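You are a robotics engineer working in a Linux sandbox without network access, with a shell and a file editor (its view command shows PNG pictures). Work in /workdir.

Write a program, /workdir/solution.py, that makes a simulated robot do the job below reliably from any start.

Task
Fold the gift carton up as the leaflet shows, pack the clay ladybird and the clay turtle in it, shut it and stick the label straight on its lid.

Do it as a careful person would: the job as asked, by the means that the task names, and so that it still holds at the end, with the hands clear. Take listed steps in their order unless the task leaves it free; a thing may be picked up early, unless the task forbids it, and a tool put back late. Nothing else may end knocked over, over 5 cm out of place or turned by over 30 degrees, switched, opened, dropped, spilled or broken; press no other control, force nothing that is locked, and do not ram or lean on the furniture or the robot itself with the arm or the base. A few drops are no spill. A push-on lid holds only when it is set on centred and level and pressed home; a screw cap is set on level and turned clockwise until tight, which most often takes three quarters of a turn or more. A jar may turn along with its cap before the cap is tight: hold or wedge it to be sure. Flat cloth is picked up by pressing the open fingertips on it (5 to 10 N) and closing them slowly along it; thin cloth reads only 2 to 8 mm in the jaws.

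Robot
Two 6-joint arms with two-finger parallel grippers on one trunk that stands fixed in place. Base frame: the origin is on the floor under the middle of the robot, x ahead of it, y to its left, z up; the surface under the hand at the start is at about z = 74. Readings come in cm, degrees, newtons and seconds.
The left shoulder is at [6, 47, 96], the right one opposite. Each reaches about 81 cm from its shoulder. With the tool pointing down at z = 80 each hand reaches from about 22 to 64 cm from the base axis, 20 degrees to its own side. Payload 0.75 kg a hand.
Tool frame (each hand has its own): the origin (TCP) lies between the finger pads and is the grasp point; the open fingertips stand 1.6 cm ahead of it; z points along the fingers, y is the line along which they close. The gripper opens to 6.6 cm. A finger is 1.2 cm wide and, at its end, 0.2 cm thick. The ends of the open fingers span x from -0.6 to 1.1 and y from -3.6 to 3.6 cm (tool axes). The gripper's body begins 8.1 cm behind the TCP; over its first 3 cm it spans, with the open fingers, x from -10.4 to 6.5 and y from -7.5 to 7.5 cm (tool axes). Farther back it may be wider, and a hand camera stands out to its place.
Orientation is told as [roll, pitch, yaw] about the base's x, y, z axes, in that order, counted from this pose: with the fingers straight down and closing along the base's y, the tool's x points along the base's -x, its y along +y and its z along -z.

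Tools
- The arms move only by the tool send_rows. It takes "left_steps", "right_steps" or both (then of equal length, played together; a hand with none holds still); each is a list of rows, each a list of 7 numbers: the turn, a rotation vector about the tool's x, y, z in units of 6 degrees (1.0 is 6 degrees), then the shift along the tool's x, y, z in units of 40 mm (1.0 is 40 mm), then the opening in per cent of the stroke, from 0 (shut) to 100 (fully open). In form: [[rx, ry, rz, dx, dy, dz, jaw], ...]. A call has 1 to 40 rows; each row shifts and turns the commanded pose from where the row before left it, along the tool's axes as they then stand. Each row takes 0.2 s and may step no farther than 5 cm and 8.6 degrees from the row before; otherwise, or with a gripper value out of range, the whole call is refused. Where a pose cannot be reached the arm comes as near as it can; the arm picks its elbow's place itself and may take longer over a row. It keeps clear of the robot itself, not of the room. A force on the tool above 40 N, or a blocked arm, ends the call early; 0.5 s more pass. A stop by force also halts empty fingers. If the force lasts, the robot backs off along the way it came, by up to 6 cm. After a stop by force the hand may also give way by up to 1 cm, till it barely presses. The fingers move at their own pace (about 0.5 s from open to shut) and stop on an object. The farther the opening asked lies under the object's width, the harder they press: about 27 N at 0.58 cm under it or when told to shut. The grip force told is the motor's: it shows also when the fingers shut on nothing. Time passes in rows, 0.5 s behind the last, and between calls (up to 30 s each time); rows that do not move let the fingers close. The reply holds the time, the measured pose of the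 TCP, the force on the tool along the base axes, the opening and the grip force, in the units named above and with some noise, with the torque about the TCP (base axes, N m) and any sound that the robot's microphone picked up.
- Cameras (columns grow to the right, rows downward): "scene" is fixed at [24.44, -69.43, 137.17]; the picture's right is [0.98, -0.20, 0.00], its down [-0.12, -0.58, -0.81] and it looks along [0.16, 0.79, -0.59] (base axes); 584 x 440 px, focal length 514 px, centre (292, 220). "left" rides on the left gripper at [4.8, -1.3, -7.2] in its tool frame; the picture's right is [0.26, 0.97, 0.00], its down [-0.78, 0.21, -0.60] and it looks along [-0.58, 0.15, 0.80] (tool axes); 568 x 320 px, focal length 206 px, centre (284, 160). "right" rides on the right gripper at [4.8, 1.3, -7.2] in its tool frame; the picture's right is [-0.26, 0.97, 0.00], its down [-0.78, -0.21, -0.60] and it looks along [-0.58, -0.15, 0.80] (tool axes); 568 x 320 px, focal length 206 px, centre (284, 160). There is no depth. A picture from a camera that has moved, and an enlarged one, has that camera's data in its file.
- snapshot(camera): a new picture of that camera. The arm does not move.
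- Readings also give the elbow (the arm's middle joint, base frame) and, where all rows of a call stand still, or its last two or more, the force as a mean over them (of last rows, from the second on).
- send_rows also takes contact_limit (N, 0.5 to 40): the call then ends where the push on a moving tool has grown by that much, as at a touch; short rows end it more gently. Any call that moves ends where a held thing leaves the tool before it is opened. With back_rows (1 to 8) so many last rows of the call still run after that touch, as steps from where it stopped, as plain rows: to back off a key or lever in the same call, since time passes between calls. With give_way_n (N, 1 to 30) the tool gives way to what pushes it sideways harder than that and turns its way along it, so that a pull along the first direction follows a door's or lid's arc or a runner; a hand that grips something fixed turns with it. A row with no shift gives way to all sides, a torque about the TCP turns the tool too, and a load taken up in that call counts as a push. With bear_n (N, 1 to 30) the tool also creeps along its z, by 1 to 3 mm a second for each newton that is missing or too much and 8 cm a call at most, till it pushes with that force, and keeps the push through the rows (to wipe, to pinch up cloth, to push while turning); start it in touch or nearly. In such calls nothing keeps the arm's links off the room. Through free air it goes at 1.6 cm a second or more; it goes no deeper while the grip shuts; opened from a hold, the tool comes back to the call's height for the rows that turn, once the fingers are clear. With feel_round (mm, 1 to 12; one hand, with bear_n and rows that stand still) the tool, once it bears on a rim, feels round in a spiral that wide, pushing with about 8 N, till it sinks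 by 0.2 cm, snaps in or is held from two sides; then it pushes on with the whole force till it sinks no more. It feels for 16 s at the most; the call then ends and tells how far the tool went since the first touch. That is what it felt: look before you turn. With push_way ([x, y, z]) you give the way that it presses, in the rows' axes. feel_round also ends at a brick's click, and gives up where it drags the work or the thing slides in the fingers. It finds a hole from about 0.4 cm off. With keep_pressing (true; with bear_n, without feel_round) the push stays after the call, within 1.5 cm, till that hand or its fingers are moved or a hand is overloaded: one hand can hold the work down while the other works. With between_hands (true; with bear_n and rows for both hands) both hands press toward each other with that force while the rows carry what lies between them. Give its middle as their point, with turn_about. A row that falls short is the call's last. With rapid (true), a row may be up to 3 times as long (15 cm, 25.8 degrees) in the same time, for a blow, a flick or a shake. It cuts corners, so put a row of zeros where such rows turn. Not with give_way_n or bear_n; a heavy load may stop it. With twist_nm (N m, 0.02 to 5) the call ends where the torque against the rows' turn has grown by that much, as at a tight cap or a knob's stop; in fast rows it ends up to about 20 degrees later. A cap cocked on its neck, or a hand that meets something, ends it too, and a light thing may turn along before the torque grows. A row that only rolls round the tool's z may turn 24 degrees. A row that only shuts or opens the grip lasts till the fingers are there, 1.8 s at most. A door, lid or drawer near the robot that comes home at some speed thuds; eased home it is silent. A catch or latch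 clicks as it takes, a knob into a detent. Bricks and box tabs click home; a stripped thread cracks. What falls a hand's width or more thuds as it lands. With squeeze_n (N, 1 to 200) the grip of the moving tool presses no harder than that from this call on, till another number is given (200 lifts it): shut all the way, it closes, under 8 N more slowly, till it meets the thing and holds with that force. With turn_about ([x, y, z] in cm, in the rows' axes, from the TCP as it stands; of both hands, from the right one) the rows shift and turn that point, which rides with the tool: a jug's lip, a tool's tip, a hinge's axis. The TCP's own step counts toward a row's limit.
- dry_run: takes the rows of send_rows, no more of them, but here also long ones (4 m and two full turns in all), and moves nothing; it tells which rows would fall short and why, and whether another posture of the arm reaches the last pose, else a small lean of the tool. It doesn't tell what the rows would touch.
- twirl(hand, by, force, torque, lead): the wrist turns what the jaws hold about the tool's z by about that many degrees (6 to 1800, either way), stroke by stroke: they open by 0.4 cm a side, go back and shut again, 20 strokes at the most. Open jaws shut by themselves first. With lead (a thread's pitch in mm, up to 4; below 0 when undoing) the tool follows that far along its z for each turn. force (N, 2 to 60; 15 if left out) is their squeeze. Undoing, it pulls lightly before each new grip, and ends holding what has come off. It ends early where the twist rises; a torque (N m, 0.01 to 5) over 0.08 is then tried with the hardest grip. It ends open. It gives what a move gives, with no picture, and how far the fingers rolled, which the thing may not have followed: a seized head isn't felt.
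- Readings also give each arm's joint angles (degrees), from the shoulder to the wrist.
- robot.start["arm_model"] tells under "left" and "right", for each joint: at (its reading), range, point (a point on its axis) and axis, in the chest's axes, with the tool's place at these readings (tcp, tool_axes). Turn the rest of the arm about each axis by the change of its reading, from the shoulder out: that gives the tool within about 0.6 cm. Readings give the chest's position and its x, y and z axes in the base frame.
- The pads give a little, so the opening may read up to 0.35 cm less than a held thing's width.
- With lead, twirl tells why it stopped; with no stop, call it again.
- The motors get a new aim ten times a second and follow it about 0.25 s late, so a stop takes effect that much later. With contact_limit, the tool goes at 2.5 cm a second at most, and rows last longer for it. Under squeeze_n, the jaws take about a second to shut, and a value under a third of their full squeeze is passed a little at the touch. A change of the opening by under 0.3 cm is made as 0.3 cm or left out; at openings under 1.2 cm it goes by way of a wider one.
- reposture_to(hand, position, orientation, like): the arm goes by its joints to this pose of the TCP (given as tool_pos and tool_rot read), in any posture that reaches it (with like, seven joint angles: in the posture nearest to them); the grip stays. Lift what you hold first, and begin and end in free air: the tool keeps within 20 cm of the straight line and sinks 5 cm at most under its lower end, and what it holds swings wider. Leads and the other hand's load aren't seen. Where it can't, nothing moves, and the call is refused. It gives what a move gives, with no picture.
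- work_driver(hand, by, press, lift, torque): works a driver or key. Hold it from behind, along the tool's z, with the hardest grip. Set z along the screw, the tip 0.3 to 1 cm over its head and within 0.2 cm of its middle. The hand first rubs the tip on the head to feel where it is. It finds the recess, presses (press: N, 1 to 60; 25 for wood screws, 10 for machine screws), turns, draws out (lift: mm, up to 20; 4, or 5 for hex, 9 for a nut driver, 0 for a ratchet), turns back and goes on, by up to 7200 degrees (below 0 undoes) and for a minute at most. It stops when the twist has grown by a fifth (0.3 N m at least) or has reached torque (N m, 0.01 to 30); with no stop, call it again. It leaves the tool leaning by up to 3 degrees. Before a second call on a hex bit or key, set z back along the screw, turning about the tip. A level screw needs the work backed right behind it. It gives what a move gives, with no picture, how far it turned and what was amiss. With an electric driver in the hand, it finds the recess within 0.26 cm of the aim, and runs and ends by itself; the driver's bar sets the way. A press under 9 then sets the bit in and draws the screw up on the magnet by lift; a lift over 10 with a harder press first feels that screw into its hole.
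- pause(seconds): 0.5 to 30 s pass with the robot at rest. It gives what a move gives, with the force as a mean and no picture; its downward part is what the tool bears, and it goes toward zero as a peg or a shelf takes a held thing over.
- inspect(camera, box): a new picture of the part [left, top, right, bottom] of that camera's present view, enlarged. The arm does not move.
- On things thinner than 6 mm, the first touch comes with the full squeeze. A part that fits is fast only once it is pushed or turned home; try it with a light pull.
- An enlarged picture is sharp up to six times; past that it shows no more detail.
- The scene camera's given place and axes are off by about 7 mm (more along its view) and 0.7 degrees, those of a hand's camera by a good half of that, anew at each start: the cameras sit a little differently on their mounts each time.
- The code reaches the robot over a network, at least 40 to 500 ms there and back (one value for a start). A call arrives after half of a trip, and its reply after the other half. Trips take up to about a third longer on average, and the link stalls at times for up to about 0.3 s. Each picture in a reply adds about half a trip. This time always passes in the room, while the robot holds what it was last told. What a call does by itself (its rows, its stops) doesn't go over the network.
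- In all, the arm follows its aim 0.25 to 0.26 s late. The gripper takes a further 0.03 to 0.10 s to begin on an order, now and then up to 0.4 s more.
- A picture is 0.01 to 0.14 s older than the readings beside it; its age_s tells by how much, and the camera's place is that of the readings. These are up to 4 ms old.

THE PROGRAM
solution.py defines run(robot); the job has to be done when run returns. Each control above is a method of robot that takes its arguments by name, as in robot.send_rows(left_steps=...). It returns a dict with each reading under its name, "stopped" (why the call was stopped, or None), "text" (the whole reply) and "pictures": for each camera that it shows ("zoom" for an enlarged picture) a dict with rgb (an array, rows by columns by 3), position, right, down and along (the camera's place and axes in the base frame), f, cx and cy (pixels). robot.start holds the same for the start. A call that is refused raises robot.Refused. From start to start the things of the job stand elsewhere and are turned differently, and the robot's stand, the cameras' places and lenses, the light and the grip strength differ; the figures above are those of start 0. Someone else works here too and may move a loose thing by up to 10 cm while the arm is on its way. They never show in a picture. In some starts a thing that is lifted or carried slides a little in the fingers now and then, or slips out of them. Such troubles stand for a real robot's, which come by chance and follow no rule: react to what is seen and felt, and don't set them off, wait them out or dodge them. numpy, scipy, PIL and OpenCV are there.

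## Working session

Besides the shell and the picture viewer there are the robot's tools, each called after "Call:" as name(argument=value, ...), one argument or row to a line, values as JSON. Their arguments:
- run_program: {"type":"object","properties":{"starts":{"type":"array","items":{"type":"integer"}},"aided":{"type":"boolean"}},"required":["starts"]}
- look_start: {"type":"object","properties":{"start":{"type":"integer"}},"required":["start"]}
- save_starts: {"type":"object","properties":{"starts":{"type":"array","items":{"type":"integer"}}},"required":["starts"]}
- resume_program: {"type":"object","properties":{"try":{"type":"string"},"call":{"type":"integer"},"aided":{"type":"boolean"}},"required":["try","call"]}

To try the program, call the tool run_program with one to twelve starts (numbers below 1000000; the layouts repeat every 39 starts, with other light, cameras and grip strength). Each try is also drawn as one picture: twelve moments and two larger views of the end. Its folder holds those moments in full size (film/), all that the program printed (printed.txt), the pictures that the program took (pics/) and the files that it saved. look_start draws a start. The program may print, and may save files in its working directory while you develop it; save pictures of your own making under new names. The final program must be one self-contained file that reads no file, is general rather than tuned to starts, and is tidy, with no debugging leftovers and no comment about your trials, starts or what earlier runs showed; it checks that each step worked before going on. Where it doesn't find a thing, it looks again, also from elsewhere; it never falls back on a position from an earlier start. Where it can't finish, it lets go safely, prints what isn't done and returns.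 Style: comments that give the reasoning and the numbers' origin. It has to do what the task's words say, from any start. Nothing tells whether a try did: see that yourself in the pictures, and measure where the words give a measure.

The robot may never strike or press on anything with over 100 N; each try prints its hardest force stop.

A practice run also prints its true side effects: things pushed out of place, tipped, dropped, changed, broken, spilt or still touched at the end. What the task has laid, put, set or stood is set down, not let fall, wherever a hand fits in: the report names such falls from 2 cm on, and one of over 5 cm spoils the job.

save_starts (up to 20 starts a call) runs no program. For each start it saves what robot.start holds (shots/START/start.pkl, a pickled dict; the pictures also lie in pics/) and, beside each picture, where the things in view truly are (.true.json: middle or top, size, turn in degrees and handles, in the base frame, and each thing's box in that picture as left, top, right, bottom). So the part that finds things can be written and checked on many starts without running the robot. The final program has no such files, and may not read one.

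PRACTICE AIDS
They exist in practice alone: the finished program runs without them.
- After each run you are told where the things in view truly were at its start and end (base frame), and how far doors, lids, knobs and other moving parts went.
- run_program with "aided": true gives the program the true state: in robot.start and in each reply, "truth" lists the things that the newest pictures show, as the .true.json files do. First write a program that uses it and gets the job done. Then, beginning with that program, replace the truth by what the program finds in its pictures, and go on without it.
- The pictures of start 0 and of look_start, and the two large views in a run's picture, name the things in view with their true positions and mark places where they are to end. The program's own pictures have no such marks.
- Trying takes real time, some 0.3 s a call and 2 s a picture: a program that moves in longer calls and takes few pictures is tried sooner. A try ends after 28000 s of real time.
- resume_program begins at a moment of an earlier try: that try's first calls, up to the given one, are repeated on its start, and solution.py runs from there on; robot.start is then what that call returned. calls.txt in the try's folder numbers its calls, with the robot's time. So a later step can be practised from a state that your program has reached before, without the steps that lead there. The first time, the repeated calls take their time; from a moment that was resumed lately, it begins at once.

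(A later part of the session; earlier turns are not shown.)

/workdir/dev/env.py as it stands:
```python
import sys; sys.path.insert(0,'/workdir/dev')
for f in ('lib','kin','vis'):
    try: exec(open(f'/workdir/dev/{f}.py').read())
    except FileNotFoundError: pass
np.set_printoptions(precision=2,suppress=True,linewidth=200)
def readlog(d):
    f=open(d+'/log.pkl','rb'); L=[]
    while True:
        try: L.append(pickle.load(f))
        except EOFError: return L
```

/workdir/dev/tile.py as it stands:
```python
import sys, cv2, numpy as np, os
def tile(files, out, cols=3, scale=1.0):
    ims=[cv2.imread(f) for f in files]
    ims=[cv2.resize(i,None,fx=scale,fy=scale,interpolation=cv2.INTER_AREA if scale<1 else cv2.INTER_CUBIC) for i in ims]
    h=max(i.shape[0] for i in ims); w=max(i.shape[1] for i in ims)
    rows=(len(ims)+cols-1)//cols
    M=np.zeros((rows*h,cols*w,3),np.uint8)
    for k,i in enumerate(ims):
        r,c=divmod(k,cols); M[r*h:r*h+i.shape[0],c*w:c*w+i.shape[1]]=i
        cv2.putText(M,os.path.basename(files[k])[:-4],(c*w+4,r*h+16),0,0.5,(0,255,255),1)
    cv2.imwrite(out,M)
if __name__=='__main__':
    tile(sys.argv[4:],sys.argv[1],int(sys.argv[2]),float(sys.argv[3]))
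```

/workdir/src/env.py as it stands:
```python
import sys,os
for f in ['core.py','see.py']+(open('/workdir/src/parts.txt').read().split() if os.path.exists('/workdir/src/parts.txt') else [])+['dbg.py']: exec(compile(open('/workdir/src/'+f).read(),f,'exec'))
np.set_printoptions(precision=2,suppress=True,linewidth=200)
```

```bash
cd /workdir/src; cat lid.py dbg.py
```

```text
# ---------------------------------------------------------------------------------------------
# Step 6: the lid's tuck flap and wings
# ---------------------------------------------------------------------------------------------

def anchor_grip(carton, hand, gap=0.0, out=0.0, push=0.0):
    """On a double wall, leaning far towards the robot to leave the lid to the other hand."""
    back = vec(-sin(44), 0, cos(44))
    return carton.frame.pose(vec(0.6, 7.97 * SIDE[hand], 4.1) + out * back, tool(back, (-1, 0, 0)), gap, -push * UP)


def anchor(bench, hand):
    grip = partial(anchor_grip, bench.survey(["lid"]), hand)
    bench.hands.swing({hand: grip(STROKE, 6).shifted(vec(0, 7 * SIDE[hand], 2))}, hold=1)
    bench.glance(hand)
    bench.take_hold(hand, grip, 0.5)
    bench.hands.move({hand: grip(push=12)})


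def weigh_anchor(bench, hand):
    grip = partial(anchor_grip, bench.carton, hand)
    bench.hands.move({hand: [grip(), grip(2.5), grip(2.5, 5), grip(2.5, 6).shifted(vec(0, 9 * SIDE[hand], 2))]})


def bend_tuck(bench):
    """Only half way: the flap's spring against the front wall is all that will keep the lid shut."""
    hands, carton = bench.hands, bench.carton

    def held(angle, gap=0.0, out=0.0):
        bent = carton.folded({"tuck": angle})
        up = bent.place("tuck")[0][:, 0]
        back = cos(10) * vec(0, 1, 0) + sin(10) * up
        return carton.frame.pose(bent.spot("tuck", 24.3, 4.8) + out * back, tool(back, up), gap)

    hands.swing({"left": held(0, 6, 9)})
    hands.settle("left")
    hands.move({"left": held(0, 6)})
    require(hands.jaws("left", 0) > ONE_CARD, "the jaws missed the tuck flap")
    hands.move({"left": [held(angle) for angle in (20, 40, 60, 80, 95, 106)]}, speed=5)
    hands.move({"left": [held(90), held(70), held(52), held(52, 3), held(52, 3, 10)]}, speed=6)
    bench.fold({"tuck": 52})


def bend_wing(bench, hand):
    """The lid's hinge is no stiffer than the wing's crease: so first in a grip, then swept and pinched like an ear."""
    hands, carton = bench.hands, bench.carton
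    s, wing = SIDE[hand], hand + " wing"

    def held(angle, gap=0.0, out=0.0):
        R = aim(-s * (90 - angle), 52)
        return carton.frame.pose(carton.folded({wing: angle}).spot(wing, 16.2, s * 10.4) - out * R[:, 2], R, gap)

    def at(angle, gap=0.0, off=-0.2, out=0.0):
        point = carton.folded({wing: angle}).spot(wing, 15.8, s * 10.5, off) + vec(0, s * out, 0)
        return finger(carton.frame, point, aim(-90 * s, 60), gap, (-1, 0, 0))

    def pinch(gap, y):
        return finger(carton.frame, carton.spot("lid", 15.8, s * y, -0.15), aim(-90 * s, 60), gap, (1, 0, 0))

    hands.swing({hand: held(0, 5, 6)}, cocked=[hand])
    hands.settle(hand)
    if carton.angles[wing] < 25:
        hands.move({hand: held(0, 5)})
        require(hands.jaws(hand, 0) > ONE_CARD, f"the jaws missed the {wing}")
        hands.move({hand: [held(angle) for angle in (20, 40, 60, 75, 92)]}, speed=5)
        hands.move({hand: [held(70), held(48), held(48, 2.5), held(48, 2.5, 4.5)]})
        bench.fold({wing: 48})
    hands.move({hand: [at(20, out=4), at(20), at(55, 1, 0), at(70, 3), at(90, 5.5), at(110, 5.5), at(130, 5)]}, speed=5)
    hands.move({hand: [pinch(2.8, 4.6), pinch(0.9, 4.2)]}, speed=3, hold=2)
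    hands.call("pause", seconds=3)
    hands.move({hand: [at(130, 5), at(100, 5.5, -0.4), at(95, 5.5, -0.4, 8)]}, speed=6)
    bench.fold({wing: 98})


def bend_flaps(bench, hand):
    other, wing = OTHER[hand], hand + " wing"
    anchor(bench, other)
    if hand == "left" and bench.carton.angles["tuck"] < 25:
        bend_tuck(bench)
    if bench.carton.angles[wing] < 70:
        bend_wing(bench, hand)
    if hand == "right":
        # The last chance to move the box by a wall, to where the lid is shut and the label goes on.
        there = Carton(label_place(bench), bench.carton.angles)
        bench.hands.move({"right": bench.hands.goal("right").shifted(vec(0, -4, 6))})
        bench.hands.move({"left": [anchor_grip(bench.carton, "left"), anchor_grip(there, "left")]}, speed=4)
        bench.carton = there
    weigh_anchor(bench, other)
    angles = bench.survey(["lid", "tuck", wing]).angles
    require(angles["tuck"] >= 25 and angles[wing] >= 70, "a flap of the lid is not bent")
    bench.fold({wing: 98})


# ---------------------------------------------------------------------------------------------
# Step 7: shutting the lid
# ---------------------------------------------------------------------------------------------

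def shut_lid(bench):
    """The open jaws straddle the fold between lid and tuck flap and take it down, which steers the flap's edge in
    behind the front wall. It gets past that wall from 106 degrees on, and the soft arm gives about 4."""
    hands, carton = bench.hands, bench.survey(["lid", "tuck"])
    frame = carton.frame

    def on_tuck(lid, tuck, off=0.0, gap=4.0):
        point = carton.folded({"lid": lid, "tuck": tuck}).spot("tuck", 23.5, 0, -0.15 - off)
        return finger(frame, point, rot_y(25) @ aim(-90, 35), gap, (-1, 0, 0))

    def straddle(lid, tuck, down_tuck, down_lid):
        bent = carton.folded({"lid": lid, "tuck": tuck})
        front, rear = bent.spot("tuck", 20.3 + down_tuck, 0, -0.15), bent.spot("lid", 20.3 - down_lid, 0, -0.15)
        span = rear - front
        R = rot_y(-atan2(span[2], span[0])) @ aim(-90, np.interp(lid, (0, 60), (35, 18)))
        return frame.pose((front + rear) / 2, R, np.linalg.norm(span), -4 * UP)

    def on_lid(lid, push=0.0, off=0.0):
        point = carton.folded({"lid": lid, "tuck": 180 - lid}).spot("lid", 15.5, 0, -0.2 - off)
        return finger(frame, point, rot_y(np.interp(lid, (72, 90), (-12, 0))) @ aim(-90, 15), STROKE, (1, 0, 0), -push * UP)

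    hands.swing({"left": on_tuck(0, 52, 4).shifted(vec(0, 12, 0))})
    hands.move({"left": on_tuck(0, 52, 4)})
    hands.settle("left")
    hands.move({"left": [on_tuck(0, 52), on_tuck(5, 70), on_tuck(15, 82, gap=5.2)]}, speed=3)
    for way in ([(25, 94, 3.2, 4.8)], [(33, 102, 3.2, 5.3), (42, 110, 3.2, 5.6)], [(50, 119, 3.2, 5.8)],
                [(62, 119, 3.1, 5.8)], [(71, 112, 2.9, 5.5), (77, 105, 2.2, 5.5)]):
        hands.move({"left": [straddle(*numbers) for numbers in way]}, speed=3)
    hands.move({"left": on_lid(78)}, speed=4)
    hands.move({"left": [on_lid(90), on_lid(90, 16)]}, speed=3, hold=3)
    hands.move({"left": [on_lid(90), on_lid(90, off=8)]}, speed=4)
    bench.fold({"lid": 91, "tuck": 89})
    require(bench.survey(["lid"]).angles["lid"] > 84, "the lid did not stay shut")
    bench.fold({"lid": 91.5})


# ---------------------------------------------------------------------------------------------
# Step 8: the label
# ---------------------------------------------------------------------------------------------

FEEDER_TOP = 7.5
LID_TOP = 6.0
LABEL_ON_LID = vec(0, -2.0, LID_TOP)  # as the leaflet's view from above has it: upright, 2 cm right of the middle
PINCH_BEHIND = 2.4  # the label is pinched this far behind its middle, where it overhangs the feeder


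def label_place(bench):
    """Far enough out, and turned to the right arm, for the hand that brings the label to clear the stand."""
    return Frame(39, np.clip(bench.place.y, 5, 12.5), 10)


def label_tool(pitch):
    """Jaws above and below a label that slopes down so much; the hand comes from 40 degrees to the right."""
    return rot_y(pitch) @ tool((-cos(40), -sin(40), 0), (-sin(40), cos(40), 0))


def seek_label(bench):
    """The label's place on its feeder, from close above."""
    top = Frame(42, -25, 0, lift=FEEDER_TOP)

    def found_in(camera):
        found = find_label(camera, top, (22, 32))
        return None if found is None else Frame(*top.point((*found[:2], 0))[:2], found[2], lift=FEEDER_TOP)

    for x, y in ((43, -27), (43, -40), (43, -15), (52, -30), (33, -30)):
        clue = found_in(bench.view_of("right", vec(x, y, BOARD + FEEDER_TOP), 28))
        label = clue and found_in(bench.view_of("right", clue.origin, 19))
        if label:
            return label
    raise Failed("the label was not found on its feeder")


def peel_label(bench):
    hands, label = bench.hands, seek_label(bench)

    def pinch(pitch, x=-PINCH_BEHIND, z=0.0, gap=0.0):
        return label.pose((x, 0, z), label_tool(pitch), gap)

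    hands.swing({"right": pinch(30, -6, 6, 3)}, cocked=["right"])
    hands.move({"right": pinch(20, -5.5, 0.3, 3)})
    hands.settle("right")
    hands.move({"right": [pinch(20, z=0.2, gap=3), pinch(20, gap=1)]}, speed=3)
    hands.jaws("right", 0)
    # Up in an arc round the far end, which peels the glue instead of shearing it.
    arm = LABEL[0, 0] + PINCH_BEHIND
    hands.move({"right": [pinch(max(angle, 20), LABEL[0, 0] - arm * cos(angle), arm * sin(angle)) for angle in (10, 25, 40)]
                + [pinch(35, -1, 7)]}, speed=2.5)


def stick_label(bench):
    hands = bench.hands
    frame = bench.survey().frame
    if np.any(abs(frame.numbers - label_place(bench).numbers)[:3] > (2.5, 4, 9)):
        frame = drag(bench, LID_TOP, label_place(bench)).frame

    def view():
        return frame.pose((3, 0, 19), aim(-100, 15), STROKE)

    def dab(x, y=0.0, up=0.0, push=0.0):
        return frame.pose(LABEL_ON_LID + (x, y, up), aim(-100, 30), 0, -push * UP)

    peel_label(bench)
    hands.swing({"left": view()}, hold=2)
    bench.glance("left")
    slip = np.zeros(3)  # the label's (x, y, yaw) in the jaws, from where it was pinched

    def bring(pitch, x, up, gap=0.0, out=0.0):
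        pinched = rot_z(-slip[2]) @ vec(-PINCH_BEHIND - slip[0], -slip[1], 0) + vec(PINCH_BEHIND - out, 0, 0)
        R = rot_y(pitch) @ rot_z(-slip[2]) @ label_tool(0)
        return finger(frame, LABEL_ON_LID + (x, 0, up) + rot_y(pitch) @ pinched, R, gap, -UP)

    hands.move({"right": [bring(30, -1.7, 7).shifted(vec(0, -10, 0)), bring(28, -1.7, 4.3)]})
    hands.settle("right")
    # The free label droops by 5 degrees.
    plane = Frame(frame.x, frame.y, frame.yaw, 28 + 5)
    plane.origin = hands.pose("right").p + plane.R @ vec(PINCH_BEHIND, 0, 0)
    seen = find_label(hands.look("left"), plane, (8, 8))
    require(seen is not None, "the label is not in the jaws")
    slip[:] = np.where(abs(seen) > (0.3, 0.3, 1.5), seen, 0)
    # Far end first; the left fingertip holds that while the lower finger slides off the glue.
    hands.move({"right": [bring(28, -1.7, 4.3), bring(26, -1.7, 2.5), bring(26, -2.1, 1.2)]}, speed=2)
    hands.move({"left": [dab(2.7, up=2.5), dab(2.7, up=0.2), dab(2.7, push=5)]}, speed=5)
    hands.move({"right": [bring(26, -2.1, 1.2, 1.2), bring(26, -2.1, 1.2, 1.2, 2.5)]}, speed=2)
    hands.move({"right": bring(30, -2.1, 4, 3, 3).shifted(vec(0, -5, 0))})
    for x, y in ((2.5, 0), (0, 0), (-2.5, 0), (-2.9, 1.6), (-2.9, -1.6), (0, -1.6), (0, 1.6), (2.9, 1.6), (2.9, -1.6)):
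        hands.move({"left": [hands.goal("left").shifted(1.2 * UP), dab(x, y, 1.2), dab(x, y, 0.1), dab(x, y, push=9)]}, speed=4, hold=3)
    hands.move({"left": [hands.goal("left").shifted(2 * UP), view()]}, hold=2)
    bench.done.add("label")


def check_label(bench):
    bench.back_off()
    carton = bench.survey(["lid"])
    frame = carton.frame
    bench.hands.swing({"left": frame.pose((1, 0, 19), aim(-100, 15), STROKE)}, hold=2)
    lid = Frame(frame.x, frame.y, frame.yaw, -2.5)
    lid.origin = frame.point(LABEL_ON_LID)
    seen = find_label(bench.hands.look("left"), lid, (10, 10))
    if carton.angles["lid"] < 84 or seen is None or np.any(abs(seen) > (1, 2, 5)):
        raise Failed("the label is not straight on a shut lid")


# ---------------------------------------------------------------------------------------------
# The job
# ---------------------------------------------------------------------------------------------

def take_stock(bench):
    frame = calibrate(bench.hands)
    bench.carton = Carton(frame)
    # 34.5 cm out, the hands fit between carton and stand; within these y both arms reach across it.
    bench.place = Frame(34.5, np.clip(frame.y, 0, 12.5), 0)
    bench.survey()
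    for name in ANIMALS:
        seek_animal(bench, name)


STEPS = [
    ("find the things", take_stock),
    ("move the ladybird out of the way", clear_the_way, "ladybird"),
    ("move the turtle out of the way", clear_the_way, "turtle"),
    ("fold up the front and back wall", fold_walls),
    ("fold in the left ears", fold_ears, "left"),
    ("fold in the right ears", fold_ears, "right"),
    ("fold the side walls", fold_sides),
    ("pack the ladybird", pack, "ladybird"),
    ("pack the turtle", pack, "turtle"),
    ("bend the tuck flap and the left wing", bend_flaps, "left"),
    ("bend the right wing", bend_flaps, "right"),
    ("shut the lid", shut_lid),
    ("stick the label on", stick_label),
    ("see that the label is straight", check_label)]


def run(robot):
    bench = Bench(robot)
    for index, (_, step, *arguments) in enumerate(STEPS):
        try:
            bench.attempt(step, *arguments)
        except Failed as failure:
            bench.back_off()
            print(f"Stopped: {failure}. Not done: {', '.join(text for text, *_ in STEPS[index:])}.")
            return
    print("Done.")

import pickle, os, time, copy
class Dbg:
    def __init__(s): s.n=0; s.truth={}; s.f=None; s.extra={}; s.hide=[]
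    def open(s):
        if s.f is None: s.f=open('log.txt','w'); s.pk=open('log.pkl','wb')
    def log(s,*a):
        s.open(); print(s.n,*[np.round(x,2).tolist() if isinstance(x,(np.ndarray,float,np.floating)) else x for x in a],file=s.f,flush=True)
    def note(s,hands,kind,r):
        s.open(); s.hands=hands
        s.now={t['name'].replace('gift carton ',''):t for t in r.get('truth',[])}; s.truth.update(s.now)
        d={k:v for k,v in r.items() if k not in('pictures','text')}; d.update(kind=kind,n=s.n,arms={h:dict(a.__dict__,command=(a.command.p,a.command.R)) for h,a in hands.arms.items()},extra=s.extra)
        pickle.dump(d,s.pk); s.pk.flush()
        if kind not in('snapshot','inspect','start'):
            e=[l for l in r['text'].split('\n') if not l.startswith(('left_','right_','clock','chest','left joints','right joints','stops so far'))]
            if e: s.log('!!',e)
        for c in r.get('pictures',{}).values():
            if kind!='start':
                os.makedirs('my',exist_ok=True); cv2.imwrite('my/%03d.png'%s.n,c['rgb'][:,:,::-1]); pickle.dump({k:v for k,v in c.items() if k!='rgb'},open('my/%03d.pkl'%s.n,'wb'))
    def calibrated(s,hands,frame,views,pictures):
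        s.extra['frame']=(frame.x,frame.y,frame.yaw); s.frame=frame
        s.log('frame',vec(frame.x,frame.y,frame.yaw),s.truth.get('gift carton',{}).get('centre'))
        for h in HANDS:
            a=hands.arms[h]; e=a.errors
            s.log(h,e,[(len(ed[0]),round(float(np.median(abs(edge_misses(c,a.camera_at(c.joints),frame,ed)))),2)) for hh,c,ed in views if hh==h],(pictures[h][0].project(FINGER_CORNERS,(a.mount[0]+e[6:9],rot_vec(e[9:12])@a.mount[1]))-finger_corners(pictures[h],a)).ravel())
    def state(s,tag,*hs):
        H=s.hands
        f=lambda v,k=2:' '.join('%.*f'%(k,x) for x in v)
        s.log(tag,*['%s[%s] lag[%s] F[%s] g%.2f'%(h[0],f(s.frame.local(H.pose(h).p)),f(H.lag(h)),f(H.reply[h+'_ft_force'],0),H.reply[h+'_finger_gap']) for h in hs or HANDS],'|',s.angles())
    def angles(s):
        ab=lambda k:''.join(w[0] for w in k.split()) if ' ' in k else k
        c=s.now.get('gift carton')
        return ' '.join('%s=%.0f'%(ab(k),t['now']) for k,t in sorted(s.now.items()) if 'now' in t and abs(t['now'])>.5 and ab(k) not in s.hide)+(' C%.1f,%.1f,%.1f y%.0f t%.0f'%(*s.frame.local(vec(*c['centre'])),c['yaw']+90-s.frame.yaw,c['tilt']) if c else '')
    def zoom(s,local,half):
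        c=s.scene; P=s.frame.point(local); u,v=c.project(P); k=half*c.f/np.linalg.norm(P-c.p)
        H,W=440,584; a=min(k*W/H,W/2); k=min(k,H/2); u=np.clip(u,a,W-a); v=np.clip(v,k,H-k)
        return s.hands.look('scene',[u-a,v-k,u+a,v+k])
DBG=Dbg()
_call=Hands.call
def _logged(self,control,**kw):
    r=_call(self,control,**kw); DBG.n+=1; DBG.note(self,control,r); return r
Hands.call=_logged
def readlog(d):
    f=open(d+'/log.pkl','rb'); L=[]
    while True:
        try: L.append(pickle.load(f))
        except EOFError: return L
def begin(robot):
    h=Hands(robot); DBG.scene=Camera(robot.start['pictures']['scene']); DBG.extra['scene']={k:(v if k!='rgb' else v[:1,:1]) for k,v in robot.start['pictures']['scene'].items()}; DBG.note(h,'start',robot.start); return h
def resume(robot,run,n):
    d=[d for d in readlog('/workdir/runs/'+run) if d['n']==n][0]
    h=Hands.__new__(Hands); h.robot=robot; h.reply=robot.start; h.arms={}; h.clicks=0
    for k,v in d['arms'].items(): h.arms[k]=Arm.__new__(Arm); a=h.arms[k]; a.push=np.zeros(3); a.habits=np.tile(vec(1,1 if k=='left' else .5,0),(6,1)); a.doubts=np.tile(np.diag(vec(.2,.4,.1)**2),(6,1,1)); a.holding=False; a.balance=np.ones(3,np.float32); a.__dict__.update(v); a.command=Pose(*a.command[:2],a.gap)
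    DBG.n=n; DBG.extra=d['extra']; DBG.scene=Camera(d['extra']['scene']); DBG.frame=Frame(*d['extra']['frame']); DBG.note(h,'start',robot.start)
    return h,DBG.frame
def mark(hands,tag):
    hands.call('pause',seconds=.5); DBG.log('MARK',tag)
def true_frame():
    t=DBG.truth; c=t['gift carton'] if t.get('lid',{}).get('now',0)<85 else t['lid']
    ys=[atan2(v['axis'][1],v['axis'][0]) for k,v in DBG.now.items() if k in('front wall','back wall','lid','left outer wall','right outer wall')]
    return Frame(c['centre'][0],c['centre'][1],np.mean([(y+45)%90-45 for y in ys]+([c['yaw']+90] if 'yaw' in c else [])))
def finger(F,p,R,gap,side,push=(0,0,0)):
    y=R[:,1]*np.sign(R[:,1]@vec(*side)); return F.pose(vec(*p)-y*gap/2,R,gap,push)
def tag(pose,k): pose.k=k; return pose
def tool(back,jaw=None,cam=None):
    z=-unit(vec(*back))
    if jaw is not None: y=unit(vec(*jaw)-z*(z@vec(*jaw))); return np.stack([np.cross(y,z),y,z],1)
    x=unit(vec(*cam)-z*(z@vec(*cam))); return np.stack([x,np.cross(z,x),z],1)
NAMES={'front':'front wall','back':'back wall','lid':'lid','tuck':'tuck flap'}
for _s in HANDS: NAMES.update({_s+' front ear':_s+' front ear',_s+' back ear':_s+' back ear',_s+' wing':_s+' lid wing',_s+' outer':_s+' outer wall',_s+' rim':_s+' wall top',_s+' inner':_s+' inner wall'})
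def true_carton(H=None):
    if H:
        for c in ('scene','left','right'): H.look(c)
    F=DBG.frame=true_frame(); DBG.extra['frame']=(F.x,F.y,F.yaw)
    A=DBG.extra.setdefault('angles',{}); A.update({n:DBG.truth[t]['now'] for n,t in NAMES.items() if t in DBG.truth})
    return Carton(F,A)
def assume(k): pass
```

```bash
cd /workdir/src; cat dry.py geo.py; cat ../dev/last.sh
```

```text
import sys; sys.path.insert(0,'/workdir/src')
import geo,env,traceback
from geo import *
G=dict(env.__dict__); ST={'K':None}; OX,OFF=map(float,sys.argv[2].split(',')); SHOW=[int(a) for a in sys.argv[3:]]; SH=[]
class Fake:
    start={'text':''}
def fake_resume(robot,run,n):
    L=[d for d in readlog('/workdir/runs/'+run) if d['n']<=n]; H,F=resume(Fake(),run,n); H.reply=L[-1]
    for d in L: DBG.truth.update({t['name'].replace('gift carton ',''):t for t in d.get('truth',[])})
    DBG.now=DBG.truth; K=true_carton(); ST['C0']=[33.5,0]
    for a in H.arms.values(): g=a.goal; a.errors=np.zeros(18); a.joints=a.joints_for(g.shifted((OX,OFF,0) if g.p[2]<95 else (0,0,0)))
    K.frame=Frame(K.frame.x+OX,K.frame.y+OFF,K.frame.yaw); ST['C0']=[33.5+OX,OFF]
    ST['K']=K; ST['n']=0; return H,K.frame
def report(items,H):
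    ST['n']+=1; worst={}
    for poses,K in items:
        for h,p in poses.items():
            ARMS[h].joints=H.arms[h].joints.copy(); ARMS[h].joints[4]=-1 if getattr(p,'c',H.arms[h].joints[4]<0) else 1
            q=ARMS[h].joints_for(p)
            if h in ST and abs(q-ST[h]).max()>80: worst[h+'J']='%s JUMP %s'%(h[0],np.round(q))
            ST[h]=q
        if os.environ.get('Q') and (poses,K)==items[-1]: worst['q']=' '.join(str(np.round(ST[h]).astype(int).tolist()) for h in poses)
        for s in check(poses,K,ST['C0'],.7):
            k,_,v=s.rpartition(' ')
            if 'UNREACH' in s:
                if not getattr(poses['left' if s[0]=='l' else 'right'],'free',0): worst[s[:9]]=s
            elif (k not in worst or float(v)<float(worst[k].split()[-1])) and not('.f' in k[:3] and k[3] in '+-' and ('/floor' in k or (float(v)>-.25 and k.split('/')[1] in PANELS))): worst[k]=s
    if ST['n'] in SHOW: SH.append((str(ST['n']),*items[-1]))
    if worst: print(ST['n'],'L'+'<'.join(str(f.lineno) for f in traceback.extract_stack()[::-1] if f.filename==sys.argv[1]),', '.join(worst.values()))
def setp(H,poses):
    for h,p in poses.items(): a=H.arms[h]; a.joints=a.joints_for(p); a.gap=p.gap; a.push=p.push
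def move(H,paths,speed=8,**o):
    paths={h:p if isinstance(p,list) else [p] for h,p in paths.items()}; items=[]
    for i in range(max(map(len,paths.values()))):
        a={h:H.goal(h) for h in HANDS}; b=dict(a); b.update({h:p[min(i,len(p)-1)] for h,p in paths.items()})
        K0=ST['K']; K1=next((p.k for p in b.values() if hasattr(p,'k')),K0)
        n=int(max(np.linalg.norm(a[h].p-b[h].p)/3+np.linalg.norm(turn_of(a[h].R.T@b[h].R))/25 for h in HANDS))+1
        for t in np.arange(1,n+1)/n: items.append(({h:a[h].towards(b[h],t) for h in HANDS},Carton(Frame(*(K0.frame.numbers*(1-t)+t*K1.frame.numbers)),{k:K0.angles[k]*(1-t)+t*K1.angles[k] for k in PANELS})))
        ST['K']=K1; setp(H,b)
    report(items,H); return True
def turn_joints(H,E,gaps,speed=0,**o):
    items=[]
    for t in np.linspace(0,1,9)[1:]:
        d={h:H.goal(h) for h in HANDS}
        for h in E: a=H.arms[h]; q=a.joints+t*(E[h]-a.joints); d[h]=a.pose_at(q,a.gap+t*(gaps[h]-a.gap)); d[h].c=q[4]<0; d[h].free=t<1
        items.append((d,ST['K']))
    for h in E: a=H.arms[h]; a.joints=E[h]; a.gap=gaps[h]; a.push=np.zeros(3)
    report(items,H); return True
Arm.learn=lambda *a:None; Hands.move=move; Hands.turn_joints=turn_joints; Hands.pose=Hands.goal
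for m in ('look','call','settle'): setattr(Hands,m,lambda *a,**k:None)
Hands.jaws=lambda H,h,g,*a:(setattr(H.arms[h],'gap',g),.3)[1]
Dbg.note=lambda s,h,*a:setattr(s,'hands',h); Dbg.state=Dbg.log=Dbg.zoom=lambda *a:None
def tc(H=None): return ST['K']
def assume(k): ST['K']=k
G.update(resume=fake_resume,true_carton=tc,assume=assume)
exec(compile(open('/workdir/src/'+sys.argv[1]).read(),sys.argv[1],'exec'),G); G['run'](None)
if SH: cv2.imwrite('/workdir/dev/v.png',np.hstack([draw(p,K,ST['C0'],t) for t,p,K in SH[:4]]))
# offline clearance checker
from env import *
from scipy.spatial import ConvexHull
import itertools
def box(x,y,z): return np.array(list(itertools.product(x,y,z)),float)
def parts(hand,gap):
    P={}
    for s,n in ((1,'f+'),(-1,'f-')):
        g=gap/2
        P[n]=np.array([(x,s*(g+y),1.6) for x in(-.2,.8) for y in(0,.2)]+[(x,s*(g+y),-4.4) for x in(-2.6,2.9) for y in(.3,2.5)]+[(x,s*(g+y),-8.1) for x in(-2.6,2.9) for y in(.3,2.7)])
    P['rail']=box((-2.6,2.6),(-7.5,7.5),(-8.1,-10))
    yc=-1.3*SIDE[hand]
    P['cam']=box((2.6,6.5),(yc-1,yc+1),(-7.2,-9.2))
    P['d405']=np.r_[box((-10.4,),(-2.1,2.1),(-9.5,)),box((-11,),(-2.1,2.1),(-12,)),box((-2,),(-2.1,2.1),(-11,-14)),box((-6.3,),(-2.1,2.1),(-11,-14))]
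    P['wrist']=box((-3,3),(-3,3),(-10,-22))
    return P
def cloud(V,step=.5):
    h=ConvexHull(V); out=[V]
    for s in h.simplices:
        for a,b in ((0,1),(1,2),(0,2)):
            n=int(np.linalg.norm(V[s[a]]-V[s[b]])/step)+2; out.append(np.linspace(V[s[a]],V[s[b]],n))
    return np.concatenate(out)
def sd(V,pts):
    e=ConvexHull(V).equations; return (pts@e[:,:3].T+e[:,3]).max(1).min()
def panel_cloud(name,step=.4):
    c=PANELS[name].corners; out=[np.linspace(a,b,int(np.linalg.norm(a-b)/step)+2) for a,b in zip(c,np.roll(c,-1,0))]
    g=[(x,y,.15) for x in np.arange(c[:,0].min(),c[:,0].max(),.7) for y in np.arange(c[:,1].min(),c[:,1].max(),.7) if cv2.pointPolygonTest(c[:,:2].astype(np.float32),(x,y),False)>0]
    return np.concatenate(out+[np.array(g).reshape(-1,3)])
PC={n:panel_cloud(n) for n in PANELS}
START=pickle.load(open('/workdir/shots/3/start.pkl','rb')); ARMS={h:Arm(h,START) for h in HANDS}
def world(hand,pose):
    W={n:(V-TIP)@pose.R.T+pose.p for n,V in parts(hand,pose.gap).items()}
    a=ARMS[hand]; q=a.joints_for(pose); up=rot_z(q[0])@rot_y(q[1]); fo=up@rot_y(q[2]); el=a.shoulder+up@UPPER_ARM
    W['fore']=box((-2.5,2.5),(-3,3),(0,30))@fo.T+el
    return W
def room(C0):
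    return {'stand':box((0,18),(-70,70),(74,83.3)),'feeder':box((C0[0]+9.2,C0[0]+21),(C0[1]-38,C0[1]-26),(74,82.1)),'label':box((C0[0]+6.7,C0[0]+10),(C0[1]-34.5,C0[1]-29.5),(82,82.2))}
def check(poses,K,C0=None,lim=1.0):
    W={h:world(h,p) for h,p in poses.items()}; out=[]
    env=room(C0 if C0 is not None else (K.frame.x,K.frame.y))
    pcs={n:K.frame.point(PC[n]@K.place(n)[0].T+K.place(n)[1]) for n in PANELS}
    for h,w in W.items():
        if not ARMS[h].reaches(poses[h]): out.append('%s UNREACH %s'%(h[0],np.round(ARMS[h].joints_for(poses[h]))))
        for n,V in w.items():
            d=V[:,2].min()-BOARD
            if d<lim and n[0]!='f': out.append('%s.%s/board %.1f'%(h[0],n,d))
            cl=cloud(V)
            for m,U in env.items():
                d=min(sd(U,cl),sd(V,cloud(U,1.)))
                if d<lim: out.append('%s.%s/%s %.1f'%(h[0],n,m,d))
            for m,pc in pcs.items():
                d=sd(V,pc)-.15
                if d<(lim if n[:2] not in('f+','f-') else .3): out.append('%s.%s/%s %.1f'%(h[0],n,m,d))
            if h=='left' and 'right' in W:
                for m,U in W['right'].items():
                    if np.linalg.norm(U.mean(0)-V.mean(0))<30:
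                        d=min(sd(U,cl),sd(V,cloud(U)))
                        if d<lim+.5: out.append('l.%s/r.%s %.1f'%(n,m,d))
    return out
def draw(poses,K,C0=None,text='',S=9,size=380):
    ims=[]; F=K.frame
    for A in (np.array([[0,-1,0],[-1,0,0]]),np.array([[0,-1,0],[0,0,-1]]),np.array([[1,0,0],[0,0,-1]])):
        top=A[1,2]==0; im=np.full((size if top else 260,size,3),255,np.uint8)
        pr=lambda P:np.round(F.local(P)@A.T*S+(size/2,size/2+30 if top else 245)).astype(np.int32)
        for m,U in room(C0 if C0 is not None else (F.x,F.y)).items(): cv2.polylines(im,[cv2.convexHull(pr(U))],True,(170,170,170))
        for n,p in PANELS.items():
            R,t=K.place(n); cv2.polylines(im,[pr(F.point(p.corners@R.T+t))],True,(160,60,230),1,cv2.LINE_AA)
        for h,p in poses.items():
            for V in world(h,p).values(): cv2.polylines(im,[cv2.convexHull(pr(V))],True,(200,60,0) if h=='left' else (0,130,0),1,cv2.LINE_AA)
        ims.append(im)
    im=np.vstack(ims); cv2.putText(im,text,(3,14),0,.5,(0,0,0)); im[:,-1]=0; return im
def show(items,C0=None):
    for t,p,K in items: print(t,check(p,K,C0))
    cv2.imwrite('/workdir/dev/v.png',np.hstack([draw(p,K,C0,t) for t,p,K in items[:4]]))
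#!/bin/bash
# last.sh cols scale : log and montage of the newest run
cd /workdir; R=$(ls -d runs/* | tail -1); echo $R $(date +%T); sed -E "s/ [a-z]+=-?1\b//g" $R/log.txt | cut -c1-260 | tail -${3:-70}; tail -5 $R/printed.txt; ls $R/my/*.png >/dev/null 2>&1 && python3 dev/tile.py dev/v.png ${1:-3} ${2:-0.8} $R/my/*.png
```

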